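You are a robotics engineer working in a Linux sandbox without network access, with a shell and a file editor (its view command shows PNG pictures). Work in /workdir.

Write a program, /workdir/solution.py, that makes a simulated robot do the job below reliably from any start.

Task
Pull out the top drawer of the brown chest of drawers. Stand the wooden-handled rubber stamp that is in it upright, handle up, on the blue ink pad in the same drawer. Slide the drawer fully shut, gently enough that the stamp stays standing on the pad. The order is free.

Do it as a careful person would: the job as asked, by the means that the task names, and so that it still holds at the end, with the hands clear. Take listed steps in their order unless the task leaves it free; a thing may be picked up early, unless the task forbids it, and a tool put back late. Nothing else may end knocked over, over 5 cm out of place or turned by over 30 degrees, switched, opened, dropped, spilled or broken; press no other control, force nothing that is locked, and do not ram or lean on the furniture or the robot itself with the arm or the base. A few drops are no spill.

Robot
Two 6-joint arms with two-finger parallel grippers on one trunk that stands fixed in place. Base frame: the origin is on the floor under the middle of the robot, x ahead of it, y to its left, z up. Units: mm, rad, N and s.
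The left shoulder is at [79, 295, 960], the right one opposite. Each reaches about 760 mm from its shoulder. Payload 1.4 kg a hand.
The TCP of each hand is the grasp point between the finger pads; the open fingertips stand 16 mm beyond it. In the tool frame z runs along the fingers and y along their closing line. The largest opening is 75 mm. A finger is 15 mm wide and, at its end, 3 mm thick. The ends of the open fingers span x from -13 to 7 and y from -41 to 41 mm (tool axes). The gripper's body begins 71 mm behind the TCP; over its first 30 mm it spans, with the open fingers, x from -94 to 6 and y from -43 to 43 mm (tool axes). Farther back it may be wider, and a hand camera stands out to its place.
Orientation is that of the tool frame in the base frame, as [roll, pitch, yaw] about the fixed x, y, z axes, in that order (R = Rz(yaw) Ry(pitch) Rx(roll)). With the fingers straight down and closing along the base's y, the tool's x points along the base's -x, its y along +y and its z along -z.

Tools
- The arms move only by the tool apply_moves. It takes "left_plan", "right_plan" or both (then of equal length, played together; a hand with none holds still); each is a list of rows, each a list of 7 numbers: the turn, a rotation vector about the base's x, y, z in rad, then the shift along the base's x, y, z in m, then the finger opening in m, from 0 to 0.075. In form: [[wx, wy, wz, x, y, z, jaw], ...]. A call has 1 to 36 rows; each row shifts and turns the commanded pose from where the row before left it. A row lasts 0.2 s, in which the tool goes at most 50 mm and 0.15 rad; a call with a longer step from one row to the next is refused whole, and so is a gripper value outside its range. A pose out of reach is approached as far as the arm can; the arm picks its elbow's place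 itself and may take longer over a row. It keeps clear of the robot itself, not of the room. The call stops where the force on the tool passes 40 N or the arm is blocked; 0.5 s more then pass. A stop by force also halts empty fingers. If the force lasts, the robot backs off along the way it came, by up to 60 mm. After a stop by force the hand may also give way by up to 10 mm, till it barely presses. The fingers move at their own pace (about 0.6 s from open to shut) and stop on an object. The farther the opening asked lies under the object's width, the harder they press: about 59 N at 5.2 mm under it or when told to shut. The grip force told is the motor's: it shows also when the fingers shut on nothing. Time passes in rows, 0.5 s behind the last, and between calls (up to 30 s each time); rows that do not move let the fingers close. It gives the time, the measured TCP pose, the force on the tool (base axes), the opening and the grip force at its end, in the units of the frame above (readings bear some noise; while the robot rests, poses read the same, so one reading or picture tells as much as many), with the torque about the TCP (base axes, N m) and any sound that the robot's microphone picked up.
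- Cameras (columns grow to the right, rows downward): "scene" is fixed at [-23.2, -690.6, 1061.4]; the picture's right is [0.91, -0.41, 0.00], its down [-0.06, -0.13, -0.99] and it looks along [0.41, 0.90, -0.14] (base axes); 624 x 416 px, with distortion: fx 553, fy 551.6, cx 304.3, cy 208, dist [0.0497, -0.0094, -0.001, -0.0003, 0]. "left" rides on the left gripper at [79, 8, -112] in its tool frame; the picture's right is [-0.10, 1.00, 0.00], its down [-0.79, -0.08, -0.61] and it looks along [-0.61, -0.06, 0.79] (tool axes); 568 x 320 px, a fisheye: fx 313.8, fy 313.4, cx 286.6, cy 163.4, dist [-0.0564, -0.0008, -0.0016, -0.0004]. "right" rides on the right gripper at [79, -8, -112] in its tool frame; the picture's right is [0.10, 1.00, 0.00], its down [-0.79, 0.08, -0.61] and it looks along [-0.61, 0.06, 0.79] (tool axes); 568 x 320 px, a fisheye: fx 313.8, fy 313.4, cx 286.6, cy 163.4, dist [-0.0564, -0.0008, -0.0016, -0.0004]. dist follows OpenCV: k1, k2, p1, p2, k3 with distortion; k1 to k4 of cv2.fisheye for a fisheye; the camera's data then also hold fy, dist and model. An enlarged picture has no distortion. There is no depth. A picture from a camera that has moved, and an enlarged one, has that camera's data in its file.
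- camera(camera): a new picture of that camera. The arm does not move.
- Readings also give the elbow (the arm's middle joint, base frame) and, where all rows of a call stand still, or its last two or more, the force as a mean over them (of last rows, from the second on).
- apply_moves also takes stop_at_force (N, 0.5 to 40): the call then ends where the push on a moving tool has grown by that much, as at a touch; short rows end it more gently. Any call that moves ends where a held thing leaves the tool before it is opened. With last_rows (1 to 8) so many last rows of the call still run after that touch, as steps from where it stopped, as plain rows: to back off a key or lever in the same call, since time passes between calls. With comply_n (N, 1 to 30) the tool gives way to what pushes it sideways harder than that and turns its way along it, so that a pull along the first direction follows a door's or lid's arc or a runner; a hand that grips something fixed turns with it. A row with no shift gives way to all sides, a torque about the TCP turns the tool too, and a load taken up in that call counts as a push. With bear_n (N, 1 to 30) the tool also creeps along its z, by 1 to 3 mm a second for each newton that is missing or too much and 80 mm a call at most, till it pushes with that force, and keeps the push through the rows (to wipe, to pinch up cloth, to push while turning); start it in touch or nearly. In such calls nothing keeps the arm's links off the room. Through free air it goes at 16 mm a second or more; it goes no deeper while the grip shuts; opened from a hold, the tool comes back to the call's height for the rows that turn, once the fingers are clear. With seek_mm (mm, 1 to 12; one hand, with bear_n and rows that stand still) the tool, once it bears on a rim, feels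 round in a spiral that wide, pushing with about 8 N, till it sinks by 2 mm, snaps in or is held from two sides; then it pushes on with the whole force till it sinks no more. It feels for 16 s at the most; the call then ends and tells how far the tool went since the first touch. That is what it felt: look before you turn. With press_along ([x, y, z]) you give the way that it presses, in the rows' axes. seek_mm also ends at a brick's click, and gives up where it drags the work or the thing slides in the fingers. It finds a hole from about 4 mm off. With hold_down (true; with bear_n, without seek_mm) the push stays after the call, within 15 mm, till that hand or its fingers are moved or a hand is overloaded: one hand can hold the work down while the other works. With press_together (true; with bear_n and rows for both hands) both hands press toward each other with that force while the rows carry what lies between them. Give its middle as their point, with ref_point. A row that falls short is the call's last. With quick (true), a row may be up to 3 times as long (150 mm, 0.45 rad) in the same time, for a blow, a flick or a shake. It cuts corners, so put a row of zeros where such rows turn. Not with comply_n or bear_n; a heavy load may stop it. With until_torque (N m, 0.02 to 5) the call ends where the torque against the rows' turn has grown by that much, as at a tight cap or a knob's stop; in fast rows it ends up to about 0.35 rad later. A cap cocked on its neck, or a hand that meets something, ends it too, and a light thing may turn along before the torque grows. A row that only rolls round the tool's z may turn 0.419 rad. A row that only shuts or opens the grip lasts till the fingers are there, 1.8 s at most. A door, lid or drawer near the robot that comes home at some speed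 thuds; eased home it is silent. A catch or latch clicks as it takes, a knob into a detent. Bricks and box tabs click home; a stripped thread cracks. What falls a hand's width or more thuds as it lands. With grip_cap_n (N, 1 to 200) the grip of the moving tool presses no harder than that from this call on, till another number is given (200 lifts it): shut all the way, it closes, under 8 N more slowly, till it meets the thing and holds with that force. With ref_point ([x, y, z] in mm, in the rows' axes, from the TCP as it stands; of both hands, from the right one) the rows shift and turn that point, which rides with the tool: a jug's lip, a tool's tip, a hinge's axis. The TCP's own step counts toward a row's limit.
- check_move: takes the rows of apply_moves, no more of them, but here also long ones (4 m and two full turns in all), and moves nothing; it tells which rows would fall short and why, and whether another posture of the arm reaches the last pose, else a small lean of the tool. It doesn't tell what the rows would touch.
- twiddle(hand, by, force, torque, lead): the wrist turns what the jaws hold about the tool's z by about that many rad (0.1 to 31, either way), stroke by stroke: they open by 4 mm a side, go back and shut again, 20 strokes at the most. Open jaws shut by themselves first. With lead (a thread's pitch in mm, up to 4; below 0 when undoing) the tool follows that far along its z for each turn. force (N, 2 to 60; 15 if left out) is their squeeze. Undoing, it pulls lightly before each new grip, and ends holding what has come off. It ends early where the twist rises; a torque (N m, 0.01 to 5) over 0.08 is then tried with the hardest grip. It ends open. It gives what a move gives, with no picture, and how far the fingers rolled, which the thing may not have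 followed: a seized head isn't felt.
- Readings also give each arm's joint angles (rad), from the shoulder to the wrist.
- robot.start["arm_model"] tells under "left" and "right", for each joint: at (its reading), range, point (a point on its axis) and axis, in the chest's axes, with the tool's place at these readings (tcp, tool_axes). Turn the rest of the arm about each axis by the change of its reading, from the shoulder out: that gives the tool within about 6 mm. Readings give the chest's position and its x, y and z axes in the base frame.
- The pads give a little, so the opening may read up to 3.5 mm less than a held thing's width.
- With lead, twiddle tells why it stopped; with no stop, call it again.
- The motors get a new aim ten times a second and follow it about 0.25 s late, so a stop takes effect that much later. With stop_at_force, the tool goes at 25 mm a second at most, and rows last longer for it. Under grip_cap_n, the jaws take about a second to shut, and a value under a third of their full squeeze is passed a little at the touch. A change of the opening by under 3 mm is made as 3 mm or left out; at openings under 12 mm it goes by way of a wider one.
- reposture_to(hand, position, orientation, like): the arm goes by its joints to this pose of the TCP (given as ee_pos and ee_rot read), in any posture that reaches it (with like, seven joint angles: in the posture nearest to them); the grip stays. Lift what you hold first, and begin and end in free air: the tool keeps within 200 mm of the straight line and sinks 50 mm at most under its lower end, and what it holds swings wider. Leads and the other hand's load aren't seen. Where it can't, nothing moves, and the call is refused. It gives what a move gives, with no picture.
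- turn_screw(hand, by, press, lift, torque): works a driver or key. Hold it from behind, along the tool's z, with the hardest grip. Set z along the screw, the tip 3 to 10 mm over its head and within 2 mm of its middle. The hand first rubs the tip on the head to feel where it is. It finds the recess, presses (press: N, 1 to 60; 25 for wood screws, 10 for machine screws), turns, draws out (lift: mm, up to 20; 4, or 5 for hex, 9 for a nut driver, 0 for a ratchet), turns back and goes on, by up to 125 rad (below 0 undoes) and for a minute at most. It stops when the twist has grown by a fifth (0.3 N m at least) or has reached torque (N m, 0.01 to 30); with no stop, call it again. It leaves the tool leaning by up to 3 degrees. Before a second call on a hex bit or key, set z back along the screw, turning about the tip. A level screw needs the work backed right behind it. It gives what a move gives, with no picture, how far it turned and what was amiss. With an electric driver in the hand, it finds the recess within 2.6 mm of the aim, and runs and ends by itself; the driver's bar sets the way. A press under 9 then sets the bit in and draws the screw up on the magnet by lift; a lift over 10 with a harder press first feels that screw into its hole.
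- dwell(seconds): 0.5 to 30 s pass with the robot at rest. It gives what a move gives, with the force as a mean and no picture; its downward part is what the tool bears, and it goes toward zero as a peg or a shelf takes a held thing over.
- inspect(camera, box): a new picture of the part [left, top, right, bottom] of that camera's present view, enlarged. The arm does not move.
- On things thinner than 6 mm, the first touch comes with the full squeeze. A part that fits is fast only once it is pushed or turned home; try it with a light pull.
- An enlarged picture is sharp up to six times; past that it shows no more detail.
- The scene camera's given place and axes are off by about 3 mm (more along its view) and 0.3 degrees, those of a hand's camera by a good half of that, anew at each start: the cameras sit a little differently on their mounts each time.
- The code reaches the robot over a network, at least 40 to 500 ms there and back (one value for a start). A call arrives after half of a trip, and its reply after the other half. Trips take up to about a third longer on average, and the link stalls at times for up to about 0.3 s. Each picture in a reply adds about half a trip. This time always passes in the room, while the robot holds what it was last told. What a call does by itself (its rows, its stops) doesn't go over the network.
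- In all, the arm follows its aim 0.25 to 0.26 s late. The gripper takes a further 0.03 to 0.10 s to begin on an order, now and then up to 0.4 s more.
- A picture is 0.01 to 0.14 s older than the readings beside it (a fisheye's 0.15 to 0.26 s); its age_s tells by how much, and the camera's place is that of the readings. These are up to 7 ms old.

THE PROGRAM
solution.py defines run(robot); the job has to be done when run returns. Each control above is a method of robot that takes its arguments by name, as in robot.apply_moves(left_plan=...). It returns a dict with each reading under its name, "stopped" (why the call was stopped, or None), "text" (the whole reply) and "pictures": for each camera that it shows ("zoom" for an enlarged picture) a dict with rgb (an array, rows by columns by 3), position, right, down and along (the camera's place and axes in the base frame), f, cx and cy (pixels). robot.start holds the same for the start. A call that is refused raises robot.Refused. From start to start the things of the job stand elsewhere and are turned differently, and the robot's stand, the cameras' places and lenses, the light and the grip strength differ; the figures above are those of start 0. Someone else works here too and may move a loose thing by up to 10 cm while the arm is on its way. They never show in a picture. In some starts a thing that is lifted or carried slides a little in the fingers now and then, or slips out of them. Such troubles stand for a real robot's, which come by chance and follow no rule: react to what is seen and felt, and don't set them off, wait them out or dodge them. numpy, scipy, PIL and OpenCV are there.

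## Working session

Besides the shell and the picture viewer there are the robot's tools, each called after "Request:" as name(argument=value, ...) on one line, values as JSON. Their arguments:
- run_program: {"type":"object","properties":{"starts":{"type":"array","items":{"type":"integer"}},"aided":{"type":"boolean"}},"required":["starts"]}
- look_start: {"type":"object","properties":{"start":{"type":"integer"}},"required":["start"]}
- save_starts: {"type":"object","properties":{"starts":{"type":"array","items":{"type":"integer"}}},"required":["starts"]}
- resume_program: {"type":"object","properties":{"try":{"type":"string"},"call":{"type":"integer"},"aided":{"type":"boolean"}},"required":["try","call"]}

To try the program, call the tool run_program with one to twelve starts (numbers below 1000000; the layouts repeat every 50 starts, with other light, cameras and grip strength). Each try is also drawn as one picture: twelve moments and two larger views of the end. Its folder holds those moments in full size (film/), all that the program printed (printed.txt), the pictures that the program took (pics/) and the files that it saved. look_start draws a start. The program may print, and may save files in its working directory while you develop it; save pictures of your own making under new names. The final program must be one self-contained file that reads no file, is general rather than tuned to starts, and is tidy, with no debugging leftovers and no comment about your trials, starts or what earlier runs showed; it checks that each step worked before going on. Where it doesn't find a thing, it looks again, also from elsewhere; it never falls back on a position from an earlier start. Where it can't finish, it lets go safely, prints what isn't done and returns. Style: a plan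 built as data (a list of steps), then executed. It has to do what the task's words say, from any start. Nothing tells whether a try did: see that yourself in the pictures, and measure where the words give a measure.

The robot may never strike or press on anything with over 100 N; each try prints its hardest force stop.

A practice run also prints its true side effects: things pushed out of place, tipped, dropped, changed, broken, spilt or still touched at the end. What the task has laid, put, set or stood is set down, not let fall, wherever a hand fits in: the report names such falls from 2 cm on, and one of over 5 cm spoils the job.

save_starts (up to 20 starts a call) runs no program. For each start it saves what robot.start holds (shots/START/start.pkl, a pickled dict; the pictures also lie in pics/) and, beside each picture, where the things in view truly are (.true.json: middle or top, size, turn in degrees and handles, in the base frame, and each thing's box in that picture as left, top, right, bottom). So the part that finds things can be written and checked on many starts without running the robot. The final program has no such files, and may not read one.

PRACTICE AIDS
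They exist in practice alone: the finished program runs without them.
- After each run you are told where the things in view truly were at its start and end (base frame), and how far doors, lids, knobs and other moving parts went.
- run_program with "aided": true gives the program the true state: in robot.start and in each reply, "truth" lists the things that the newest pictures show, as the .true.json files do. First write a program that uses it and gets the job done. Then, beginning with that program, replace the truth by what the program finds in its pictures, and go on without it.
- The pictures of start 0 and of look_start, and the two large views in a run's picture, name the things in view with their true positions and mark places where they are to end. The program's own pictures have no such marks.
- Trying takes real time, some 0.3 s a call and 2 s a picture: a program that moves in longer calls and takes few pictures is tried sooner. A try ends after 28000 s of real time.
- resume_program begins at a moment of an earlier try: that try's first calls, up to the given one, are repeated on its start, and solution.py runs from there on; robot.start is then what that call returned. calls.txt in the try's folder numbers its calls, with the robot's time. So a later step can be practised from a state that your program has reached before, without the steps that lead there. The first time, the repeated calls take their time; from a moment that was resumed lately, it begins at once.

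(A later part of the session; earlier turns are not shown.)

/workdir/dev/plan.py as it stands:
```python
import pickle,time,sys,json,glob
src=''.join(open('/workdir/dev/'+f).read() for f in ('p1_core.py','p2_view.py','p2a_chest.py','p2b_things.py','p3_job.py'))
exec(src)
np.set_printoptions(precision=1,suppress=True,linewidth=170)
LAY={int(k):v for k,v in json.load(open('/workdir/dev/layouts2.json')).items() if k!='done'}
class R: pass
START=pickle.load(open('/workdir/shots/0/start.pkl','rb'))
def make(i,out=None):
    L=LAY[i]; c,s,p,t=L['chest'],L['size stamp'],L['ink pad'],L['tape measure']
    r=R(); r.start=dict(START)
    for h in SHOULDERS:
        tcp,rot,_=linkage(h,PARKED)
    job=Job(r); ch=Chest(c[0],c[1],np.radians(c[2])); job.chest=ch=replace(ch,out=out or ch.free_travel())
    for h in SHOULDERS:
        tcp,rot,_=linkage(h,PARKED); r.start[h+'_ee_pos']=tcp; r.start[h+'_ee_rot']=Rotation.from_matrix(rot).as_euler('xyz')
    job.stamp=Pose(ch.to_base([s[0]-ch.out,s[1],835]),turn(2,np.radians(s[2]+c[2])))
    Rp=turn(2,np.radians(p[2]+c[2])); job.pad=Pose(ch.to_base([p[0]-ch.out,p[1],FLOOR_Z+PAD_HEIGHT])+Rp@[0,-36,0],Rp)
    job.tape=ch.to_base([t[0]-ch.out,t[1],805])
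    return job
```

```bash
cd /workdir/dev && sed -n 420,730p p3_job.py
```

```text
        if self.held:
            grasp = self.held.grasp
            return replace(grasp, rot=grasp.rot[None]), np.array([30.0]), np.zeros(1)
        grasps, room = self.grasps(arm, stamp)
        tcps, rots = tool_for(stamp, grasps)
        handle = stamp.carry(np.outer((0, -20, -45), UP))
        hidden = 1 - self.in_sight(arm.camera, tcps, rots, handle).mean(-1)
        effort = abs(joints_for(arm.hand, tcps, rots) - arm.joints).max(-1)
        slant, lean = np.degrees(np.arccos(-grasps.rot[:, 2, 2])), abs(grasps.rot[:, 1, 2])
        return grasps, room, (25 * hidden + 2 * effort + 0.15 * slant + 0.3 * (slant - 35).clip(0)
                              + 30 * lean + self.whim(len(tcps)))

    def pad_goals(self):
        """Poses of the stamp on the felt: each with its drawback and the room that is to follow."""
        place = self.pad.place + HEAD_Z * UP
        return [(Pose(place - shift * self.chest.inward, turn(2, self.pad.yaw + askew + flip)),
                 40 * abs(askew) + shift, np.inf)
                for askew, flip, shift in product((0, -0.17, 0.17, -0.34, 0.34), (0, np.pi), (0, 10))]

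    def free_spots(self):
        """Places for the standing stamp's head over the drawer's floor, clear of the other things."""
        chest = self.chest
        spots = chest.to_base([(u - chest.out, v, FLOOR_Z + HEAD_Z) for v in range(-250, 251, 50)
                               for u in range(130, int(chest.out), 45)])
        spots = spots[(abs(self.pad.own(spots)) > [105, 158, np.inf]).any(1)]
        return spots if self.tape is None else spots[norm(spots - self.tape) > 120]

    def floor_goals(self):
        """Poses on the drawer's floor from which the stamp is easier to take to the pad."""
        pad, spots = self.pad, self.free_spots()
        onward = np.full(len(spots), -np.inf)
        for arm in self.arms:
            grasps, room = self.grasps(arm, Pose(pad.place + HEAD_Z * UP, pad.rot))
            best = np.argsort(-room)[:60]
            grasps, room = replace(grasps, rot=grasps.rot[best]), room[best]
            for i, spot in enumerate(spots):
                both = np.minimum(room, self.grasp_room(arm, Pose(spot, pad.rot), grasps))
                onward[i] = both.max(initial=onward[i])
        merit = onward - 0.02 * norm(spots - pad.place)
        return [(Pose(spots[i], turn(2, pad.yaw + askew)),
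                 20 * abs(half_turns(askew)) - merit[i], onward[i])
                for i in np.argsort(-merit)[:6] for askew in np.arange(8) * np.pi / 4]

    def lying_goals(self):
        """Poses in which a fallen stamp lies along the drawer's front, so that a hand can right it."""
        chest, goals = self.chest, []
        if self.stamp.upright:
            return goals
        heading = np.arctan2(self.stamp.rot[1, 2], self.stamp.rot[0, 2])
        middle = chest.to_base([(INNER_U - chest.out) / 2, 0, FLOOR_Z + HEAD_Z])
        spots = sorted(self.free_spots(), key=lambda spot: norm(spot - middle))
        for spot, side in product(spots[:5], (-1, 1)):
            rot = turn(2, chest.yaw + side * np.pi / 2 - heading) @ self.stamp.rot
            goals.append((STAMP.at_rest(Pose(spot + 25 * rot[:, 2], rot)), 0.1 * norm(spot - middle), 0))
        return goals

    def carry_path(self, arm, grasp, goal, need):
        """The joints' path for a low carry that keeps the arm and the stamp clear, if there is one."""
        start, boxes = self.stamp, self.obstacles_inside()
        walls = [box for box in boxes if box[5] > FLOOR_Z]
        height = CARRY_Z + (self.held.sag if self.held and need > NEEDED_ROOMS[-1] else 0)
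        here, there = (np.r_[pose.place[:2], height] for pose in (start, goal))
        short = rotvec(goal.rot @ start.rot.T) + 1e-9
        for spin, detour in product((short, short - 2 * np.pi * unit(short)), (0, -50, 50, -100, 100)):
            count = int(max((norm(there - here) + 2 * abs(detour)) / 12, norm(spin) / 0.08)) + 2
            share = np.linspace(0, 1, count)[:, None]
            heads = here + share * (there - here) + np.sin(np.pi * share) * detour * self.chest.inward
            turns = rotmat(share * spin) @ start.rot
            tcps, rots = tool_for(Pose(heads, turns), grasp)
            gaps = box_gaps(self.chest.from_base(heads - 50 * turns[..., 2]), walls)
            rooms = arm.ease(tcps, rots, boxes, HEAD_SIZE)
            if (gaps.min() > min(45, gaps[0] - 1, gaps[-1] - 1)
                    and rooms.min() > min(need, max(rooms[0] - 2, -25))):
                return joints_for(arm.hand, tcps, rots)
        return None

    def best_move(self):
        """The best move onto the pad, else to a better place on the floor; tight ones come last."""
        takes = {arm: self.takes(arm) for arm in ([self.held.arm] if self.held else self.arms)}

        @cache
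        def options(goals):
            found = []
            for (goal, drawback, onward), arm in product(goals(), takes):
                grasps, room, drawbacks = takes[arm]
                room = np.minimum(room, self.grasp_room(arm, goal, grasps))
                merit = room - drawback - drawbacks - 2 * norm(rotvec(goal.rot @ self.stamp.rot.T))
                found += [(merit[i], min(room[i], onward), arm, replace(grasps, rot=grasps.rot[i]), goal)
                          for i in np.flatnonzero(room > NEEDED_ROOMS[-1])]
            return sorted(found, key=lambda option: -option[0])

        detour = 17 if self.held and on_pad(self.held.goal) else 9 if self.setbacks else 1
        tiers = sorted(product(NEEDED_ROOMS[bool(self.held):],
                               (self.pad_goals, self.floor_goals, self.lying_goals)),
                       key=lambda tier: detour * (tier[1] != self.pad_goals) - tier[0])
        for need, goals in tiers:
            roomy = [choice for _, room, *choice in options(goals) if room > need]
            for arm, grasp, goal in roomy[:50]:
                path = self.carry_path(arm, grasp, goal, need)
                if path is not None:
                    return Move(arm, grasp, self.stamp, goal, path)
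        raise Trouble("no hand can take the stamp to the pad")

    # ------------------------------------------------------------ moving the stamp

    def see_stamp(self, arm, guess, reach):
        """The stamp's pose as this hand's camera has it; the guess, if the drawer hides it."""
        pose = self.look(arm, guess).find_again(STAMP, guess, reach)
        return Pose(pose.place, STAMP.at_rest(pose).rot) if pose else guess

    def held_stamp(self):
        tcp, rot = self.held.arm.pose
        return Pose(tcp + rot @ self.held.grasp.place, rot @ self.held.grasp.rot)

    def see_held_stamp(self):
        """Measure anew how the stamp sits in the fingers. Gives the picture."""
        arm = self.held.arm
        if abs(arm.read("grip_width") - HEAD_SIZE) > 8:
            raise Trouble("the stamp slipped from the fingers")
        (tcp, rot), self.stamp = arm.pose, self.held_stamp()
        sight = self.look(arm, self.stamp)
        fit = sight.in_hand(self.stamp)
        if fit.quality > 0.4:
            self.stamp = fit.pose
            grasp = Pose((fit.pose.place - tcp) @ rot, rot.T @ fit.pose.rot)
            self.held = replace(self.held, grasp=grasp)
        sight.hide_behind(self.stamp)
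        return sight

    def see_pad(self, sight):
        """Correct the pad's pose by this picture, unless too little of it is in sight.

        Where the pad was missed before and then found again, it is taken to be there.
        """
        try:
            self.pad = PAD.at_rest(sight.find_again(PAD, self.pad, 30) or self.pad)
        except Trouble:
            if not self.missed_pad or differs(self.pad, self.missed_pad, 40):
                self.missed_pad = self.pad
                raise

    def take_stamp(self):
        for _ in range(3):
            move, planned = self.best_move(), self.stamp
            arm, (tcp, rot) = move.arm, tool_for(planned, move.grasp)
            arm.jaw = GRASP_JAW
            arm.come_near(tcp, rot, BACK_OFF)
            seen = self.see_stamp(arm, planned, 45)
            if not differs(seen, planned, 30):
                break
            self.stamp = self.resting(seen)
        self.engaged, self.stands = (arm, GRASP_JAW, BACK_OFF), False
        tcp = seen.place - rot @ move.grasp.place
        arm.glide(tcp - 40 * rot[:, 2], rot, step=8)
        for _ in range(3):
            arm.glide(tcp, rot, step=8)
            arm.settle()
            expected, seen = seen, self.see_stamp(arm, seen, 15)
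            if norm(seen.place - expected.place) > 20:
                raise Trouble("the stamp has moved")
            tcp = seen.place - rot @ move.grasp.place
            if norm(tcp - arm.pose[0]) < 3.5:
                break
        if abs(arm.grip(0) - HEAD_SIZE) > 5:
            raise Trouble("the fingers missed the stamp's head")
        if norm(self.pad.place - seen.place) < 120:
            self.pad = PAD.at_rest(replace(self.pad, place=self.pad.place + seen.place - planned.place))
        tcp, rot = arm.pose
        grasp = Pose(move.grasp.place, rot.T @ seen.rot)
        sag = np.clip(seen.place[2] - planned.place[2], 0, 20)
        self.held = replace(move, grasp=grasp, start=self.resting(seen), sag=sag)
        arm.glide(tcp + (CARRY_Z - planned.place[2]) * UP, step=6)
        self.see_held_stamp()

    def carry_back(self):
        arm, self.stamp = self.held.arm, self.held_stamp()
        path = self.carry_path(arm, self.held.grasp, self.held.start, NEEDED_ROOMS[-1])
        if path is not None:
            arm.trace(np.vstack([arm.joints, path]))

    def set_down(self, goal):
        """Lower the stamp until it bears on something at about the goal's level."""
        arm, level = self.held.arm, FLOOR_Z + PAD_HEIGHT * on_pad(goal)
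        place = linkage(arm.hand, arm.goal)[0]
        height = arm.pose[0][2] + level - self.held_stamp().carry([*SOLE, *STAMP.points])[:, 2].min()
        while place[2] > height - 30:
            place = place - 5 * UP
            arm.glide(place, step=3)
            if arm.pose[0][2] - place[2] > (4 if place[2] < height + 3 else 8):
                return
        raise Trouble("the stamp did not touch down")

    def peek_at_pad(self):
        """Look at the pad on the way there, if the camera would see little of it from above it.

        The felt looks blue only from a steep enough angle.
        """
        move = self.best_move()
        arm, felt = move.arm, self.pad.carry(PAD.points)
        tcps, rots, _ = linkage(arm.hand, move.path)
        steep = unit(tcps + rots @ self.view.mount - self.pad.place)[:, 2] > 0.35
        shown = steep * self.in_sight(self.view, tcps, rots, felt).mean(-1)
        stop = (shown + np.linspace(0, 0.4, len(shown))).argmax()
        if on_pad(move.goal) and shown[-1] < min(shown[stop] - 0.2, 0.4):
            arm.trace(np.vstack([arm.joints, move.path[:stop + 1]]))
            self.see_pad(self.see_held_stamp())

    def put_stamp(self):
        arm = self.held.arm
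        self.peek_at_pad()
        for _ in range(3):
            move = self.best_move()
            before = Pose(*tool_for(move.goal, self.held.grasp))
            arm.trace(np.vstack([arm.joints, move.path]))
            arm.settle(4)
            sight, goal, expected = self.see_held_stamp(), move.goal, self.pad
            if on_pad(goal):
                self.see_pad(sight)
                goal = replace(goal, place=goal.place + self.pad.place - expected.place)
            tool = Pose(*tool_for(goal, self.held.grasp))
            if not differs(tool, before, 20):
                break
        above = linkage(arm.hand, move.path[-1])[0] - before.place
        arm.glide(tool.place + above, tool.rot, step=4)
        arm.settle()
        self.set_down(goal)
        arm.relax()
        self.stamp = goal
        self.release()

    def check_stamp(self):
        """Look from above whether the stamp stands upright on the pad."""
        if not on_pad(self.stamp):
            raise Trouble("the stamp had to be set down on the way")
        sight = self.look_closely(self.stamp.place)
        view, fit = sight.view, sight.follow(STAMP, self.stamp, 45)
        if fit.match < 0.6 or fit.shown < 0.3 or fit.pose.rot[2, 2] < 0.97:
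            raise Trouble("the stamp does not stand where it was put")
        sight.hide_behind(fit.pose)
        guess = replace(self.pad, place=self.pad.place + fit.pose.place - self.stamp.place)
        pad = sight.find_again(PAD, PAD.at_rest(guess), 30)
        if not pad:
            raise Trouble("the felt is not in sight")
        foot = view.at_height(view.pixels(fit.pose.carry(-HEAD_Z * UP)), pad.place[2])
        self.pad = PAD.at_rest(pad)
        self.stamp = self.resting(replace(fit.pose, place=foot + HEAD_Z * UP))
        if not on_pad(self.stamp):
            raise Trouble("the stamp stands beside the felt")
        self.stands, self.clicked = True, False

    def check_sole(self):
        """The sole is to keep off the pad's rim; each new placing is judged less strictly."""
        overhang = (abs(self.pad.own(self.stamp.carry(SOLE))[:, :2]) - FELT_SIZE / 2).max()
        self.placings += 1
        if overhang > 4 * self.placings - 7:
            raise Trouble("the stamp is too near the felt's edge")


@dataclass(frozen=True)
class Step:
    """A step of the plan; after a setback the plan goes on from `back` steps before it."""
    what: str
    action: object
    tries: int
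    back: int = 0


STAMP_STEPS = [
    Step("find the stamp and the ink pad", Job.survey, tries=3),
    Step("pick up the stamp", Job.take_stamp, tries=6, back=1),
    Step("stand the stamp on the pad", Job.put_stamp, tries=5, back=2),
    Step("see that the stamp stands on the pad", Job.check_stamp, tries=7, back=3),
    Step("see that its sole is within the felt", Job.check_sole, tries=4, back=3),
]
PLAN = [
    Step("find the chest of drawers", Job.locate_chest, tries=2),
    Step("pull out the top drawer", Job.open_drawer, tries=6),
    *STAMP_STEPS,
    Step("slide the drawer shut", Job.shut_drawer, tries=4),
    Step("take the hands clear", Job.withdraw, tries=2),
]


def run(robot):
    job, failures, index = Job(robot), Counter(), 0
    while index < len(PLAN):
        step = PLAN[index]
        try:
            step.action(job)
            index += 1
        except (Trouble, ValueError, IndexError, cv2.error) as trouble:
            print(f"Could not {step.what}: {trouble}.")
            job.let_go()
            job.setbacks += 1
            failures[step] += 1
            if failures[step] < step.tries:
                index -= step.back
            elif job.stands and step in STAMP_STEPS:
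                print("The stamp is left as it stands, near the felt's edge.")
                index = PLAN.index(STAMP_STEPS[-1]) + 1
            else:
                print("Not done:", "; ".join(step.what for step in PLAN[index - step.back:]))
                return
    print("The stamp stands on the ink pad and the drawer is shut.")
```

```bash
cd /workdir/dev && cat p2_view.py p2b_things.py
```

```text
# ---------------------------------------------------------------- pictures

# Corners of a finger (y counts from its inner face) and of the gripper's body, in the tool frame.
FINGER_CORNERS = np.array([[(x, y, z) for x in xs for y in (0, thick)] for xs, thick, z in
                           [((7, -8), 3, 16), ((7, -42), 12, -20), ((8, -100), 26, -55),
                            ((8, -100), 26, -70)]], float)
BODY_CORNERS = np.array(list(product((8, -98), (-50, 50), (-62, -101))), float)


class View:
    """A picture and the camera that took it."""

    def __init__(self, picture):
        self.rgb = picture["rgb"]
        self.place = np.array(picture["position"], float)
        self.axes = rotmat(rotvec(np.transpose([picture[k] for k in ("right", "down", "along")])))
        self.focal = np.array([picture["f"], picture.get("fy", picture["f"])])
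        self.centre = np.array([picture["cx"], picture["cy"]])
        self.fisheye = picture.get("model") == "fisheye"
        self.distortion = np.array(picture.get("dist", np.zeros(5)), float)

    def pixels(self, points):
        """Where points of the base frame lie in the picture."""
        local = (points - self.place) @ self.axes
        off_axis = norm(local[..., :2]) + 1e-9
        angle = np.minimum(np.arctan2(off_axis, local[..., 2]), 1.4)
        if self.fisheye:
            radius = angle * np.polyval([*self.distortion[3::-1], 1], angle ** 2)
        else:
            radius = np.tan(np.minimum(angle, 0.9))
            radius = radius * np.polyval([*self.distortion[1::-1], 1], radius ** 2)
        return local[..., :2] * (radius / off_axis)[..., None] * self.focal + self.centre

    def rays(self, pixels):
        """Unit directions, in the base frame, of these pixels."""
        undistort = cv2.fisheye.undistortPoints if self.fisheye else cv2.undistortPoints
        flat = (np.reshape(pixels, (-1, 1, 2)) - self.centre) / self.focal
        flat = undistort(flat, np.eye(3), self.distortion).reshape(np.shape(pixels))
        return unit(np.concatenate([flat, np.ones_like(flat[..., :1])], -1)) @ self.axes.T

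    def at_height(self, pixels, z):
        rays = self.rays(pixels)
        return self.place + rays * (z - self.place[2]) / rays[..., 2:]

    def lookup(self, image, points):
        """The image's values at points of the base frame; zero outside the picture."""
        column, row = np.moveaxis(np.rint(self.pixels(points)).astype(int), -1, 0)
        height, width = image.shape
        inside = (column >= 0) & (column < width) & (row >= 0) & (row < height)
        return image[row.clip(0, height - 1), column.clip(0, width - 1)] * inside


class HandView(View):
    """A hand camera's picture; `free` marks the pixels that the gripper leaves uncovered."""

    def __init__(self, picture, tcp, rot, jaw):
        super().__init__(picture)
        self.tcp, self.rot = tcp, rot
        parts = [np.vstack(pair) + [0, jaw / 2, 0] for pair in zip(FINGER_CORNERS, FINGER_CORNERS[1:])]
        covered = np.zeros(self.rgb.shape[:2], np.uint8)
        for corners in parts + [part * [1, -1, 1] for part in parts] + [BODY_CORNERS]:
            edges = np.vstack([np.linspace(a, b, 6) for a, b in combinations(corners, 2)])
            outline = cv2.convexHull(np.rint(self.pixels(tcp + edges @ rot.T)).astype(np.int32))
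            cv2.fillConvexPoly(covered, outline, 1)
        self.free = cv2.dilate(covered, np.ones((7, 7), np.uint8)) == 0

    @property
    def mount(self):
        return (self.place - self.tcp) @ self.rot

    def would_show(self, tcps, rots, points):
        """Which of the points this camera would have in sight from other tool poses."""
        in_tool = (points - tcps[:, None]) @ rots
        return self.lookup(self.free, self.tcp + in_tool @ self.rot.T)


def free_range(eyes, rays, boxes):
    """How far each ray goes from its eye before it meets a box."""
    ranges = np.full(rays.shape[:-1], 1e4)
    for box in np.array(boxes, float):
        low, high = (box[::2] - eyes) / (rays + 1e-9), (box[1::2] - eyes) / (rays + 1e-9)
        entry = np.minimum(low, high).max(-1).clip(0)
        ranges = np.where(entry < np.maximum(low, high).min(-1), np.minimum(ranges, entry), ranges)
    return ranges


def grow(mask, by):
    """The mask, wider by so many pixels all round (narrower below zero)."""
    disc = cv2.getStructuringElement(cv2.MORPH_ELLIPSE, (2 * abs(by) + 1,) * 2)
    return (cv2.dilate if by > 0 else cv2.erode)(mask.astype(np.uint8), disc) > 0


# ---------------------------------------------------------------- finding the things in the drawer

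HEAD_Z, HEAD_SIZE = 66.0, 29.0
PAD_HEIGHT, FELT_SIZE = 13.5, np.array([102.0, 64.0])
INSIDE = [(INNER_U, depth, -INNER_V, INNER_V, FLOOR_Z, top) for depth, top in ((300, 885), (500, 850))]


@dataclass(frozen=True)
class Pose:
    """The middle of the stamp's head or of the pad's felt, and its axes (x along the long side)."""
    place: np.ndarray
    rot: np.ndarray

    @property
    def yaw(self):
        return np.arctan2(self.rot[1, 0], self.rot[0, 0])

    @property
    def upright(self):
        return self.rot[2, 2] > 0.7

    def carry(self, points):
        return self.place + np.asarray(points) @ self.rot.T

    def own(self, points):
        return (points - self.place) @ self.rot


@dataclass(frozen=True)
class Fit:
    """A fitted pose, how well its outline matches, the share in sight, and how odd the pose is."""
    pose: Pose
    match: float
    shown: float
    oddity: float
    cost: float

    @property
    def quality(self):
        return self.match * min(self.shown / 0.6, 1) - self.oddity / 40


def slab(length, width, *heights):
    return np.array(list(product((-length / 2, 0, length / 2), (-width / 2, 0, width / 2), heights)))


def lathed(*profile):
    ring = turn(2, np.arange(16) * np.pi / 8)[..., 0]
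    return np.vstack([radius * ring + height * UP for height, radius in profile])


class Thing:
    """Convex parts of one colour, `vague` parts that may show others, and the ways it can rest.

    A rest is an orientation and the height that the thing's origin then has.
    """

    def __init__(self, name, plain, vague, origin, rests):
        self.name, self.rests = name, rests
        self.points = np.vstack([*vague, *plain]) - origin * UP
        self.cuts = np.cumsum([len(part) for part in (*vague, *plain)])[:-1]
        self.values = [1] * len(vague) + [2] * len(plain)

    def draw(self, pixels, size):
        """The silhouette for these pixels of its points: 2 on plain parts, 1 on vague ones."""
        mask = np.zeros(size, np.uint8)
        for part, value in zip(np.split(np.rint(16 * pixels).astype(np.int32), self.cuts), self.values):
            cv2.fillConvexPoly(mask, cv2.convexHull(part), value, shift=4)
        return mask

    def at_rest(self, pose, lift=0.0):
        """The nearest pose in which it rests on the drawer's floor, or `lift` above that."""
        rest, height = max(self.rests, key=lambda rest: pose.rot[2] @ rest[0][2])
        righting = rotmat(np.cross(pose.rot @ rest[2], UP))
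        return Pose(np.r_[pose.place[:2], height + lift], righting @ pose.rot)


STAMP = Thing("stamp", [slab(62, 30, 18), lathed((18, 9), (29, 6.5)), lathed((29, 6.5), (47, 7.7)),
                        lathed((47, 7.7), (61, 15), (73, 13.8), (78, 4.5))],
              [slab(62, 30, 4, 18)], HEAD_Z,
              [(np.eye(3), FLOOR_Z + HEAD_Z), (turn(0, np.pi / 2), FLOOR_Z + 15),
               (turn(1, -1.9), FLOOR_Z + 15)])
PAD = Thing("ink pad", [slab(*FELT_SIZE, 0)], [], 0, [(np.eye(3), FLOOR_Z + PAD_HEIGHT)])


def over_felt(stamp, pad):
    return (abs(pad.own(stamp.place)[:2]) < FELT_SIZE / 2).all()


def total(image, mask):
    return cv2.mean(image, mask)[0] * cv2.countNonZero(mask)


def lenient(errors):
    """Errors that count less and less beyond two standard deviations."""
    return 2 * np.sqrt(np.log1p(np.square(errors) / 4))


def shadow_tint(tint, darkness, lining):
    """The tint of the drawer's white lining, which grows with the depth of the shadow on it."""
    tints, depths = tint[lining], darkness[lining]
    curve = np.minimum(0.2 * darkness, 0.14)
    for depth in np.arange(0.1, 1.5, 0.1):
        alike = np.sort(tints[abs(depths - depth) < 0.08])
        if len(alike) > 2000:
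            curve = np.maximum(curve, alike[-2000] * (darkness / depth).clip(None, 1))
    return curve.clip(0).astype(np.float32)


class Sight:
    """What a hand camera shows of the open drawer: maps from -1 (no) over 0 (hidden) to 1 (yes)."""

    def __init__(self, view, chest, stamp=None):
        self.view, self.chest = view, chest
        height, width = view.free.shape
        grid = np.stack(np.meshgrid(np.arange(1.5, width, 4), np.arange(1.5, height, 4)), -1)
        eye, rays = chest.from_base(view.place), view.rays(grid) @ chest.axes
        ranges = free_range(eye, rays, chest.obstacles())
        inside = box_gaps(eye + rays * ranges[..., None], chest.drawn_out(INSIDE)) < 1
        inside, near = cv2.resize(inside.astype(np.uint8), (width, height)), np.zeros_like(view.free)
        if stamp:
            clear = cv2.resize(ranges, (width, height)) > norm(stamp.place - view.place) - 10
            near = grow(self.outline(STAMP, stamp), 25) & grow(clear, -10)
        self.sure = (grow(inside, -10) | near) & view.free
        self.maybe = (grow(inside, 20) | near) & view.free
        lining = self.sure & ~near
        if lining.sum() < 2000:
            lining, self.sure, self.maybe = view.free, np.zeros_like(near), np.zeros_like(near)

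        soft = cv2.GaussianBlur(view.rgb.astype(np.float32), (0, 0), 1)
        logs = np.log(soft + 8)
        lit = lining & (logs[..., 1] > np.percentile(logs[lining, 1], 90) - 0.1)
        red, green, blue = cv2.split(logs - np.median(logs[lit], axis=0))
        warm = red - 0.6 * green - 0.4 * blue
        self.yellow = 2 * green - red - blue > 0.28
        self.dim = cv2.morphologyEx(green, cv2.MORPH_CLOSE, np.ones((71, 71))) - green > 0.8
        felt = self.known(blue - red, 0.17, 0.4)
        felt[(felt < 0) & (green < -0.85) & (self.known(blue - red, 0.08, 0.4) > 0)] = 0
        wood = self.known(warm - shadow_tint(warm, -green, lining), 0.055, 0.35)
        reddish = (wood > 0) & (green - blue < 0.54 * (red - blue))
        murky = (wood < 0) & (felt < 0) & ((green < -1.5) | ((green < -0.85) & (warm > 0.06)))
        wood[grow(self.yellow, 2) | reddish | murky] = 0
        shaded = near & view.free & self.dim & (warm > 0.09) & ~reddish
        if shaded.sum() > 2 * (wood[near] > 0).sum():
            wood[shaded] = 1
        self.maps = {STAMP: wood, PAD: felt}
        slope = norm(np.dstack([cv2.Sobel(soft, -1, *order) for order in ((1, 0), (0, 1))])) / 8
        ridge = slope / np.maximum(cv2.dilate(slope, np.ones((5, 5))), 2.5 + 0.02 * soft[..., 1])
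        self.edges = (ridge ** 2 - 0.3) * self.maybe

    def known(self, value, least, share):
        """Where the value passes both `least` and a share of its nearby peak."""
        limit = np.maximum(least, share * cv2.dilate(cv2.blur(value, (3, 3)), np.ones((7, 7))))
        score = (2 * (value / limit - 1)).clip(-1, 1)
        return np.where(self.sure, score, score.clip(0) * self.maybe).astype(np.float32)

    def outline(self, thing, pose):
        return thing.draw(self.view.pixels(pose.carry(thing.points)), self.view.free.shape) > 0

    def hide_behind(self, stamp):
        """Count what the stamp covers as hidden."""
        lower = replace(stamp, place=stamp.carry(-4 * UP))
        covered = grow(self.outline(STAMP, stamp) | self.outline(STAMP, lower), 3)
        self.maps[PAD][covered], self.view.free[covered] = 0, False

    def patches(self, mask):
        """Pixels of the mask's patches that have about the size of a thing, largest first."""
        count, labels = cv2.connectedComponents(grow(mask & self.sure, 2).astype(np.uint8))
        found = []
        for label in range(1, count):
            pixels = np.argwhere((labels == label) & mask)[:, ::-1].astype(float)
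            span = self.view.at_height(pixels.mean(0), FLOOR_Z + 25) - self.view.place
            area = len(pixels) * min(norm(span), 800) ** 2 / self.view.focal.prod()
            if len(pixels) > 25 and 250 < area < 12000:
                found.append((area, pixels))
        return [pixels for _, pixels in sorted(found, key=lambda patch: -patch[0])]

    def centred(self, thing, rot, height, pixels):
        """A pose near this height that puts the thing's silhouette over the pixels."""
        view, reaches = self.view, np.arange(100, 800, 4.0)
        pose = Pose(view.place + 250 * view.rays(pixels.mean(0)), rot)
        for _ in range(3):
            own = np.argwhere(self.outline(thing, pose) & self.sure)[:, ::-1]
            if not len(own):
                break
            ray = view.rays(view.pixels(pose.place) + pixels.mean(0) - own.mean(0))
            by_size = norm(pose.place - view.place) * np.sqrt(0.8 * len(own) / len(pixels))
            misfit = np.hypot((view.place[2] + reaches * ray[2] - height) / 8,
                              np.log(reaches / by_size) / 0.2)
            pose = Pose(view.place + reaches[misfit.argmin()] * ray, rot)
        return pose

    def shifted(self, thing, pose, reach):
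        """The pose, moved across the line of sight by up to `reach` mm to cover the most of its map."""
        view, distance = self.view, norm(pose.place - self.view.place)
        by = int(reach * view.focal[0] / distance)
        gains = np.pad(np.maximum(self.maps[thing], 0.35 * self.maps[thing]), by)
        cover = cv2.matchTemplate(gains, self.outline(thing, pose).astype(np.float32), cv2.TM_CCORR)
        shift = np.subtract(cv2.minMaxLoc(cover)[3], by)
        return replace(pose, place=view.place + distance * view.rays(view.pixels(pose.place) + shift))

    def fit(self, thing, start, prior, tries=600):
        """Fit a thing's silhouette to its map and to the edges; `prior` gives a pose's errors."""
        view = self.view
        pixels = view.pixels(start.carry(thing.points))
        extent = max(np.ptp(pixels, axis=0).max(), 10)
        side, zoom = int(1.6 * extent) + 20, 200 / extent
        corner = np.rint((pixels.min(0) + pixels.max(0) - side) / 2)
        crop = np.c_[zoom * np.eye(2), zoom * (0.5 - corner) - 0.5]
        window, edges = (cv2.warpAffine(image, crop, (int(side * zoom),) * 2)
                         for image in (self.maps[thing], self.edges))
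        gains, losses = window.clip(0) / (120 * zoom), window.clip(None, 0) / (340 * zoom)
        line = start.place - view.place
        across = unit(np.cross(line, view.axes[:, 1]))
        steps = np.array([across * norm(line), np.cross(line, across), 3 * line]) / 60

        def pose_for(x):
            return Pose(start.place + x[:3] @ steps, rotmat(x[3:] * [0.05, 0.05, 0.2]) @ start.rot)

        def draw(pose):
            pixels = view.pixels(pose.carry(thing.points))
            return thing.draw((pixels - corner + 0.5) * zoom - 0.5, window.shape)

        def cost(x, sharpness):
            pose = pose_for(x)
            mask = draw(pose)
            rim = (cv2.erode(mask, None) == 0) * mask
            return (np.square(prior(pose)).sum() / 2 - total(gains, mask) - total(losses, mask >> 1)
                    - sharpness * total(edges, rim))

        x = np.zeros(6)
        for size, sharpness in ((1, 0), (0.8, 0.04), (-0.4, 0.04)):
            options = dict(initial_simplex=x + size * np.eye(7, 6, -1), maxfev=tries // 3,
                           xatol=0.03, fatol=0.02)
            result = minimize(cost, x, (sharpness,), "Nelder-Mead", options=options)
            x = result.x
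        pose = pose_for(x)
        mask = draw(pose)
        hits, misses = (window[mask > 0] > 0).sum(), (window[mask > 1] < 0).sum()
        strays = (window[grow(mask, 25) & (mask == 0)] > 0).sum()
        shown = np.count_nonzero(window[mask > 0]) / max(np.count_nonzero(mask), 1)
        oddity = np.square(prior(pose)).sum() / 2
        return Fit(pose, hits / (hits + misses + strays + 1), shown, oddity, result.fun)

    def best_fit(self, thing, starts, prior, tries=600):
        return min((self.fit(thing, start, prior, tries) for start in starts), key=lambda fit: fit.cost)

    def level(self, resting):
        """The prior for a thing that rests as high and as level as in this pose."""
        def errors(pose):
            doubt = np.hypot(4, 0.04 * norm((pose.place - self.view.tcp)[:2]))
            return np.r_[(pose.place - resting.place)[2] / doubt, (pose.rot[2] - resting.rot[2]) / 0.045]
        return errors

    def search(self, thing):
        """The best fit anywhere in the drawer, if there is a fair one."""
        fits = []
        for rank, (rest, height) in enumerate(thing.rests):
            prior = self.level(Pose(height * UP, rest))
            for pixels in self.patches(self.maps[thing] > 0)[:3]:
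                starts = [self.centred(thing, turn(2, yaw) @ rest, height, pixels)
                          for yaw in np.arange(8 if rank else 4) * np.pi / 4]
                rough = self.best_fit(thing, starts, prior, 150)
                fit = self.fit(thing, rough.pose, prior)
                u, v, _ = self.chest.from_base(fit.pose.place)
                if INNER_U - 15 < u + self.chest.out < 520 and abs(v) < INNER_V + 20:
                    fits.append(replace(fit, oddity=fit.oddity + 3 * bool(rank)))
            if any(fit.quality > 0.8 for fit in fits):
                break
        fair = [fit for fit in fits if fit.quality > 0.25]
        return max(fair, key=lambda fit: fit.quality, default=None)

    def everything(self):
        """The fits for those of the stamp and the pad that are in sight."""
        stamp = self.search(STAMP)
        if stamp and stamp.quality > 0.5:
            self.hide_behind(stamp.pose)
        pad = self.search(PAD)
        if stamp and pad and over_felt(stamp.pose, pad.pose):
            pad = replace(pad, shown=pad.shown + 0.3)
        return {thing: fit for thing, fit in ((STAMP, stamp), (PAD, pad)) if fit}

    def follow(self, thing, guess, reach):
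        """The fit for a thing that should rest within `reach` mm of the guess."""
        level = self.level(guess)

        def errors(pose):
            return np.r_[level(pose), lenient((pose.place - guess.place)[:2] / (reach / 3)),
                         lenient(rotvec(pose.rot @ guess.rot.T)[2] / 0.08)]

        return self.best_fit(thing, (guess, self.shifted(thing, guess, reach)), errors)

    def find_again(self, thing, guess, reach):
        """The thing's pose, near the guess or else anywhere; None if it shows only faintly there."""
        fit = self.follow(thing, guess, reach)
        shift = norm(fit.pose.place - guess.place)
        hidden = fit.shown < (0.15 if fit.match > 0.6 else 0.25)
        if hidden and shift < 25:
            return None
        if not hidden and fit.match > 0.6:
            return fit.pose
        found = self.search(thing)
        if found and found.quality > 0.55:
            return found.pose
        if fit.match > 0.25 and shift < 8:
            return None
        raise Trouble(f"the {thing.name} is not where it was")

    def in_hand(self, guess):
        """The fit for the stamp in the fingers, where it may have slid down or swung from the guess."""
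        tool = self.view.rot

        def errors(pose):
            shift, spin = pose.place - guess.place, rotvec(pose.rot @ guess.rot.T)
            slid = min(shift[2], 0)
            return np.r_[(shift - slid * UP) / 3, shift @ tool[:, 1] / 2,
                         lenient(np.r_[slid / 5, spin @ tool / [0.07, 0.14, 0.1]])]

        starts = [Pose(guess.place - slid * UP, rotmat(swing * tool[:, 1]) @ guess.rot)
                  for slid, swing in ((0, 0), (12, 0), (0, -0.3), (0, 0.3))]
        return self.best_fit(STAMP, starts, errors)

    def tape_measure(self):
        """Where the black and yellow tape measure stands, if it is in sight."""
        for pixels in self.patches((self.dim | self.yellow) & ~grow(self.maps[STAMP] > 0, 2)):
            if self.yellow[tuple(pixels.astype(int).T[::-1])].sum() > 6:
                return self.view.at_height(pixels.mean(0), FLOOR_Z + 36)
        return None
```

```bash
cd /workdir/dev && cat p2a_chest.py; cat dbg1.py; cat t72.py; cat show.py
```

```text
# ---------------------------------------------------------------- finding the chest by its knobs

ALL_KNOBS = np.array([(0, v, z) for z in KNOB_ROWS for v in (KNOB_V, -KNOB_V)])


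def knob_spots(view, radii=3.5 * 1.3 ** np.arange(7)):
    """Column, row and radius of the pale round spots that lie on reddish wood, clearest first."""
    red, green, blue = cv2.split(np.log(view.rgb.astype(np.float32) + 6))
    peaks = []
    for radius in radii:
        shifts = np.rint(1.7 * radius * turn(2, np.arange(12) * np.pi / 6)[:, :2, 0]).astype(int)
        disc = grow(np.pad([[1]], round(radius)), round(radius)).astype(np.float32)

        def around(image, rank):
            soft = cv2.GaussianBlur(image, (0, 0), 0.3 * radius)
            return np.sort([np.roll(soft, shift, (0, 1)) for shift in shifts], 0)[rank]

        wood = around(red - green, 2)
        pale = wood - cv2.filter2D(red - green, -1, disc / disc.sum())
        bright = cv2.filter2D(blue, -1, disc / disc.sum()) - around(blue, 8)
        score = (pale + 0.25 * bright) * ((wood > 0.1) & (pale > 0.04) & (bright > 0.1))
        for row, column in np.argwhere((score > 0.12) & (score == cv2.dilate(score, np.ones((5, 5))))):
            peaks.append((score[row, column] * radius ** 0.25, column, row, radius))
    spots = np.empty((0, 3))
    for _, *spot in sorted(peaks, reverse=True):
        if (norm(spots[:, :2] - spot[:2]) > 1.5 * (spots[:, 2] + spot[2])).all():
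            spots = np.vstack([spots, spot])
    return spots[:20]


class KnobView:
    """The spots in a picture that may be knobs, and how far its camera's pose can be trusted."""

    def __init__(self, view):
        spots = np.vstack([knob_spots(view), (0, 0, 1)])
        self.place, self.rays = view.place, view.rays(spots[:, :2])
        self.distances = KNOB_SIZE / 2 * view.focal[0] / spots[:, 2]
        self.doubt = np.repeat((0.04, 8) if view.fisheye else (0.005, 3), 3)

    def guesses(self):
        """The chests that pairs of spots would belong to."""
        reaches = (np.array(KNOB_ROWS)[:, None] - self.place[2]) / self.rays[:, 2]
        fitting = (reaches > 0.5 * self.distances) & (reaches < 1.6 * self.distances)
        for left, right in permutations((self.place + reaches[..., None] * self.rays)[fitting], 2):
            x, y, _ = left - right
            if abs(np.hypot(x, y) - 2 * KNOB_V) < 50 and y > 100:
                yield Chest(*(left + right)[:2] / 2, np.arctan2(-x, y))

    def pairs(self, chest):
        """Which knobs and spots go together, once the camera's axes are turned a little to suit."""
        lines = chest.to_base(ALL_KNOBS) - self.place
        wanted, ratios = unit(lines), norm(lines)[:, None] / self.distances
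        turns = np.cross(self.rays, wanted[:, None]).reshape(-1, 3)
        turns = np.vstack([np.zeros(3), turns[norm(turns) < 3 * self.doubt[0] + 0.03]])
        turned = self.rays + np.cross(turns[:, None], self.rays)
        gaps = norm(turned[:, None] - wanted[:, None]) + ((ratios < 0.5) | (ratios > 1.6))
        merits = (1 - gaps.min(-1) / 0.05).clip(0).sum(-1) - (norm(turns) / 0.12) ** 2
        gaps = gaps[merits.argmax()]
        knobs = np.flatnonzero(gaps.min(-1) < 0.05)
        return merits.max(), knobs, gaps.argmin(-1)[knobs]

    def misaim(self, chest):
        """The small turn that takes the paired spots onto their knobs."""
        _, knobs, spots = self.pairs(chest)
        turns = np.cross(self.rays[spots], unit(chest.to_base(ALL_KNOBS[knobs]) - self.place))
        return turns.sum(0) / max(len(turns), 1)

    def errors(self, chest, slip, knobs, spots):
        """Misses of the paired knobs, if the camera's pose is off by `slip` times the doubt."""
        spin, shift = np.split(slip * self.doubt, 2)
        wanted = unit(chest.to_base(ALL_KNOBS[knobs]) - self.place - shift)
        return (self.rays[spots] @ rotmat(spin).T - wanted) / 0.004


def fit_chest(views, chest):
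    """Adjust a guess to all views. Gives the chest and how many knobs bear it out."""
    def errors(x):
        misses = [view.errors(Chest(*x[:3]), slip, *pair[1:])
                  for view, slip, pair in zip(views, x[3:].reshape(-1, 6), pairs)]
        misses = np.vstack(misses)
        return np.r_[(misses / np.sqrt(1 + norm(misses)[:, None] ** 2 / 8)).ravel(), x[3:]]

    for _ in range(2):
        pairs = [view.pairs(chest) for view in views]
        slips = np.zeros(6 * len(views))
        for slip, view in zip(slips.reshape(-1, 6), views):
            slip[:3] = view.misaim(chest) / view.doubt[0] * (view.doubt[0] > 0.01)
        fit = least_squares(errors, np.r_[chest.x, chest.y, chest.yaw, slips],
                            x_scale=np.r_[10, 10, 0.03, np.ones_like(slips)], max_nfev=30)
        chest = Chest(*fit.x[:3])
    return chest, sum(len(pair[1]) for pair in pairs) - fit.cost / 4


def find_chest(views):
    guesses = [chest for view in views for chest in view.guesses()]
    guesses.sort(key=lambda chest: -sum(view.pairs(chest)[0] for view in views))
    fits = [fit_chest(views, chest) for chest in guesses[:8]]
    return max(fits, key=lambda fit: fit[1], default=(None, 0))


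def find_drawer(chest, views, shut_views):
    """How far the top knobs are out, and how many sightings bear that out.

    The cameras are trued by `shut_views`, taken from the same places with the drawer shut.
    """
    outs, merits = np.arange(-10.0, TRAVEL + 10), 0
    for view, shut_view in zip(views, shut_views):
        rays = view.rays @ rotmat(shut_view.misaim(chest)).T
        lines = chest.to_base(ALL_KNOBS) - view.place
        gaps = norm(unit(lines[:2] - outs[:, None, None] * chest.inward)[:, :, None] - rays)
        lower_knob = norm(unit(lines[2:, None]) - rays).min(0) < 0.025
        merits += ((1 - np.square(gaps / 0.05)).clip(0) * np.where(lower_knob, 0.3, 1)).max(-1).sum(-1)
    return outs[merits.argmax()], merits.max()


import builtins, pickle, time, traceback, inspect
np.set_printoptions(precision=1, suppress=True, linewidth=170)
_out = open('out.txt', 'w')
def print(*a, **k):
    builtins.print(*a, file=_out, flush=True)
    if str(a[0]).startswith(('Could', 'Not', 'The', 'Trace', 'RESULT')): builtins.print(*a)
LOG = []
_call = Job.call
def call(self, name, **kw):
    r = _call(self, name, **kw)
    tag = '/'.join([f.function for f in inspect.stack()[1:9] if f.function != 'g'][:5])
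    LOG.append((tag, r, dict(hand=[h for h in SHOULDERS if h + '_plan' in kw], chest=self.chest and (self.chest.x, self.chest.y, self.chest.yaw, self.chest.out),
        stamp=self.stamp and (self.stamp.place, self.stamp.rot), pad=self.pad and (self.pad.place, self.pad.rot), tape=self.tape, held=self.held and (self.held.grasp.place, self.held.grasp.rot))))
    if name == 'apply_moves':
        a = [a for a in self.arms if a.hand + '_plan' in kw][0]
        g = linkage(a.hand, a.goal)
        print(f"  {len(LOG)} t={r['clock']:.0f} {a.hand[0]} {'/'.join(tag.split('/')[1:4])} n={len(kw[a.hand + '_plan'])} at", a.pose[0], 'off', a.pose[0] - g[0], 'F', a.read('force'), 'w', a.read('grip_width'), r['stopped'] or '', [(k, r[k]) for k in r if 'reach' in k or 'sound' in k or 'hear' in k] or '')
    else:
        print(f"  {len(LOG)} {name} {tag}", [(t['name'][:8], t.get('now', t['centre']), t.get('tilt', '')) for t in r.get('truth', []) if t['name'] in ('top chest drawer', 'size stamp', 'ink pad')] or '')
    return r
Job.call = call
def _traced(step):
    def action(job):
        print('STEP', step.what); step.action(job); c = job.chest
        print('STATE', np.round([c.x, c.y, np.degrees(c.yaw), c.out], 1), *[(c.from_base(p.place), round(np.degrees(p.yaw))) for p in (job.stamp, job.pad) if p], job.tape is not None and c.from_base(job.tape))
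    return replace(step, action=action)
PLAN = [_traced(s) for s in PLAN]; STAMP_STEPS = PLAN[2:7]
def _wrap(cls, name, show):
    f = getattr(cls, name)
    def g(self, *a, **k):
        r = f(self, *a, **k); show(self, r, *a); return r
    setattr(cls, name, g)
_q = lambda f: f'm{f.match:.2f} s{f.shown:.2f} o{f.oddity:.1f}'
_wrap(Job, 'best_hold', lambda j, r, *a: r[0] and print('hold', r[0].kind, r[0].arm.hand, j.chest.from_base(r[0].tcp), r[0].rot[:, 2], r[1]))
_wrap(Job, 'best_move', lambda j, m: print('move', m.arm.hand, 'pad' if on_pad(m.goal) else 'floor', 'z', tool_for(j.stamp, m.grasp)[1][:, 2], tool_for(m.goal, m.grasp)[1][:, 2], j.chest.from_base(m.goal.place), round(np.degrees(half_turns(m.goal.yaw - j.pad.yaw)))))
_wrap(Sight, 'follow', lambda s, f, thing, guess, reach: print('follow', thing.name, _q(f), f.pose.place - guess.place))
_wrap(Sight, 'in_hand', lambda s, f, guess: print('held', _q(f), f.pose.place - guess.place, np.degrees(rotvec(f.pose.rot @ guess.rot.T) @ s.view.rot)))
_wrap(Sight, 'everything', lambda s, r: print('seen', {k.name: _q(f) for k, f in r.items()}))
_wrap(Job, 'peek_at_pad', lambda j, r: print('peeked'))
_wrap(Job, 'slide', lambda j, r, *a: a[2] == 0 and print('force', round(r, 1), round(j.chest.out, 1)))
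_cs = PLAN[6].action
def _sole(job):
    print('RESULT', job.pad.own(job.stamp.place)[:2], round((abs(job.pad.own(job.stamp.carry(SOLE))[:, :2]) - FELT_SIZE / 2).max(), 1)); _cs(job)
PLAN[6] = replace(PLAN[6], action=_sole); STAMP_STEPS = PLAN[2:7]
_run = run
def run(robot):
    try:
        _run(robot)
    except Exception:
        print(traceback.format_exc())
    finally:
        pickle.dump(LOG, open('log.pkl', 'wb'))
from plan import *
import re,os
rows=[]
for f in sorted(glob.glob('/workdir/runs/0[2-4]*_start*/log.pkl')):
    try: L=pickle.load(open(f,'rb'))
    except Exception: continue
    for i,(tag,r,st) in enumerate(L):
        if 'grip/take_stamp' in tag and i>1:
            h=st['hand'][0]; t=[t for t in L[i-1][1].get('truth',[]) if t['name']=='size stamp']
            if not t or t[0].get('tilt',0)>5 or abs(r[h+'_grip_width']-29)>4: continue
            r0=L[i-1][1]; tcp=np.array(r0[h+'_ee_pos']); rot=Rotation.from_euler('xyz',r0[h+'_ee_rot']).as_matrix()
            err=tcp+rot@[-3,0,2]-(np.array(t[0]['centre'])+27*UP)
            d=tcp-SHOULDERS[h]; rad=unit(d*[1,1,0])
            rows.append((f.split('/')[-2],h[0],norm(d[:2]),rot[:,2]@rad,err@rad,err@np.cross(UP,rad),err[2]))
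pickle.dump(rows,open('sag.pkl','wb'))
A=np.array([r[2:] for r in rows]); print(len(A))
for lo in range(200,750,60):
    m=(A[:,0]>=lo)&(A[:,0]<lo+60)
    if m.any(): print(lo,m.sum(),'tilt',A[m,1].mean().round(2),'mean',A[m,2:].mean(0),'sd',A[m,2:].std(0))
import sys,re
a,b=int(sys.argv[2]),int(sys.argv[3]); n=0; last=None
for l in open(f'/workdir/runs/{sys.argv[1]}/out.txt'):
    m=re.match(r'  (\d+) ',l)
    if m: n=int(m.group(1))
    if not a<=n<=b or l.startswith(('STEP','peeked')): continue
    l=re.sub(r'np.float64|array|\s+(?=[\]\s])','',l.rstrip()); l=re.sub(r'(camera|reposture_to) \S+',r'\1',l); l=re.sub(r"\('top ches', [-\d.]+, ''\),? ?",'',l)
    l=l.replace('trace/','').replace('/action','').replace("'",'')
    if len(sys.argv)>4 and m and 'camera' not in l and 'stopped' not in l and 'grip' not in l: continue
    print(l[:170])
```

```bash
cd /workdir/dev && sed -i 's/r0=L\[i-1\]\[1\]; /r0=r; /' t72.py && time python t72.py
```

```text
145
260 2 tilt -0.16 mean [-1.9  7.9  1.3] sd [3.4 5.8 0.6]
320 10 tilt -0.09 mean [-2.1 -2.3  1.2] sd [2.4 2.9 4.1]
380 32 tilt 0.09 mean [ 0.9 -0.4  0.6] sd [1.6 4.4 3. ]
440 54 tilt 0.19 mean [ 1.1  1.8 -0.7] sd [3.  6.5 6.3]
500 12 tilt 0.35 mean [ 4.7 -4.   3.6] sd [4.  4.3 2.8]
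560 18 tilt 0.61 mean [ 2.3 -2.5  7.7] sd [3.9 4.2 6.6]
620 12 tilt 0.8 mean [  5.7 -10.2  14. ] sd [5.3 6.9 7.2]
680 5 tilt 0.79 mean [ 8.2  1.3 11.2] sd [8.8 1.6 9.2]
real	0m3.388s
user	0m1.938s
sys	0m1.046s
```

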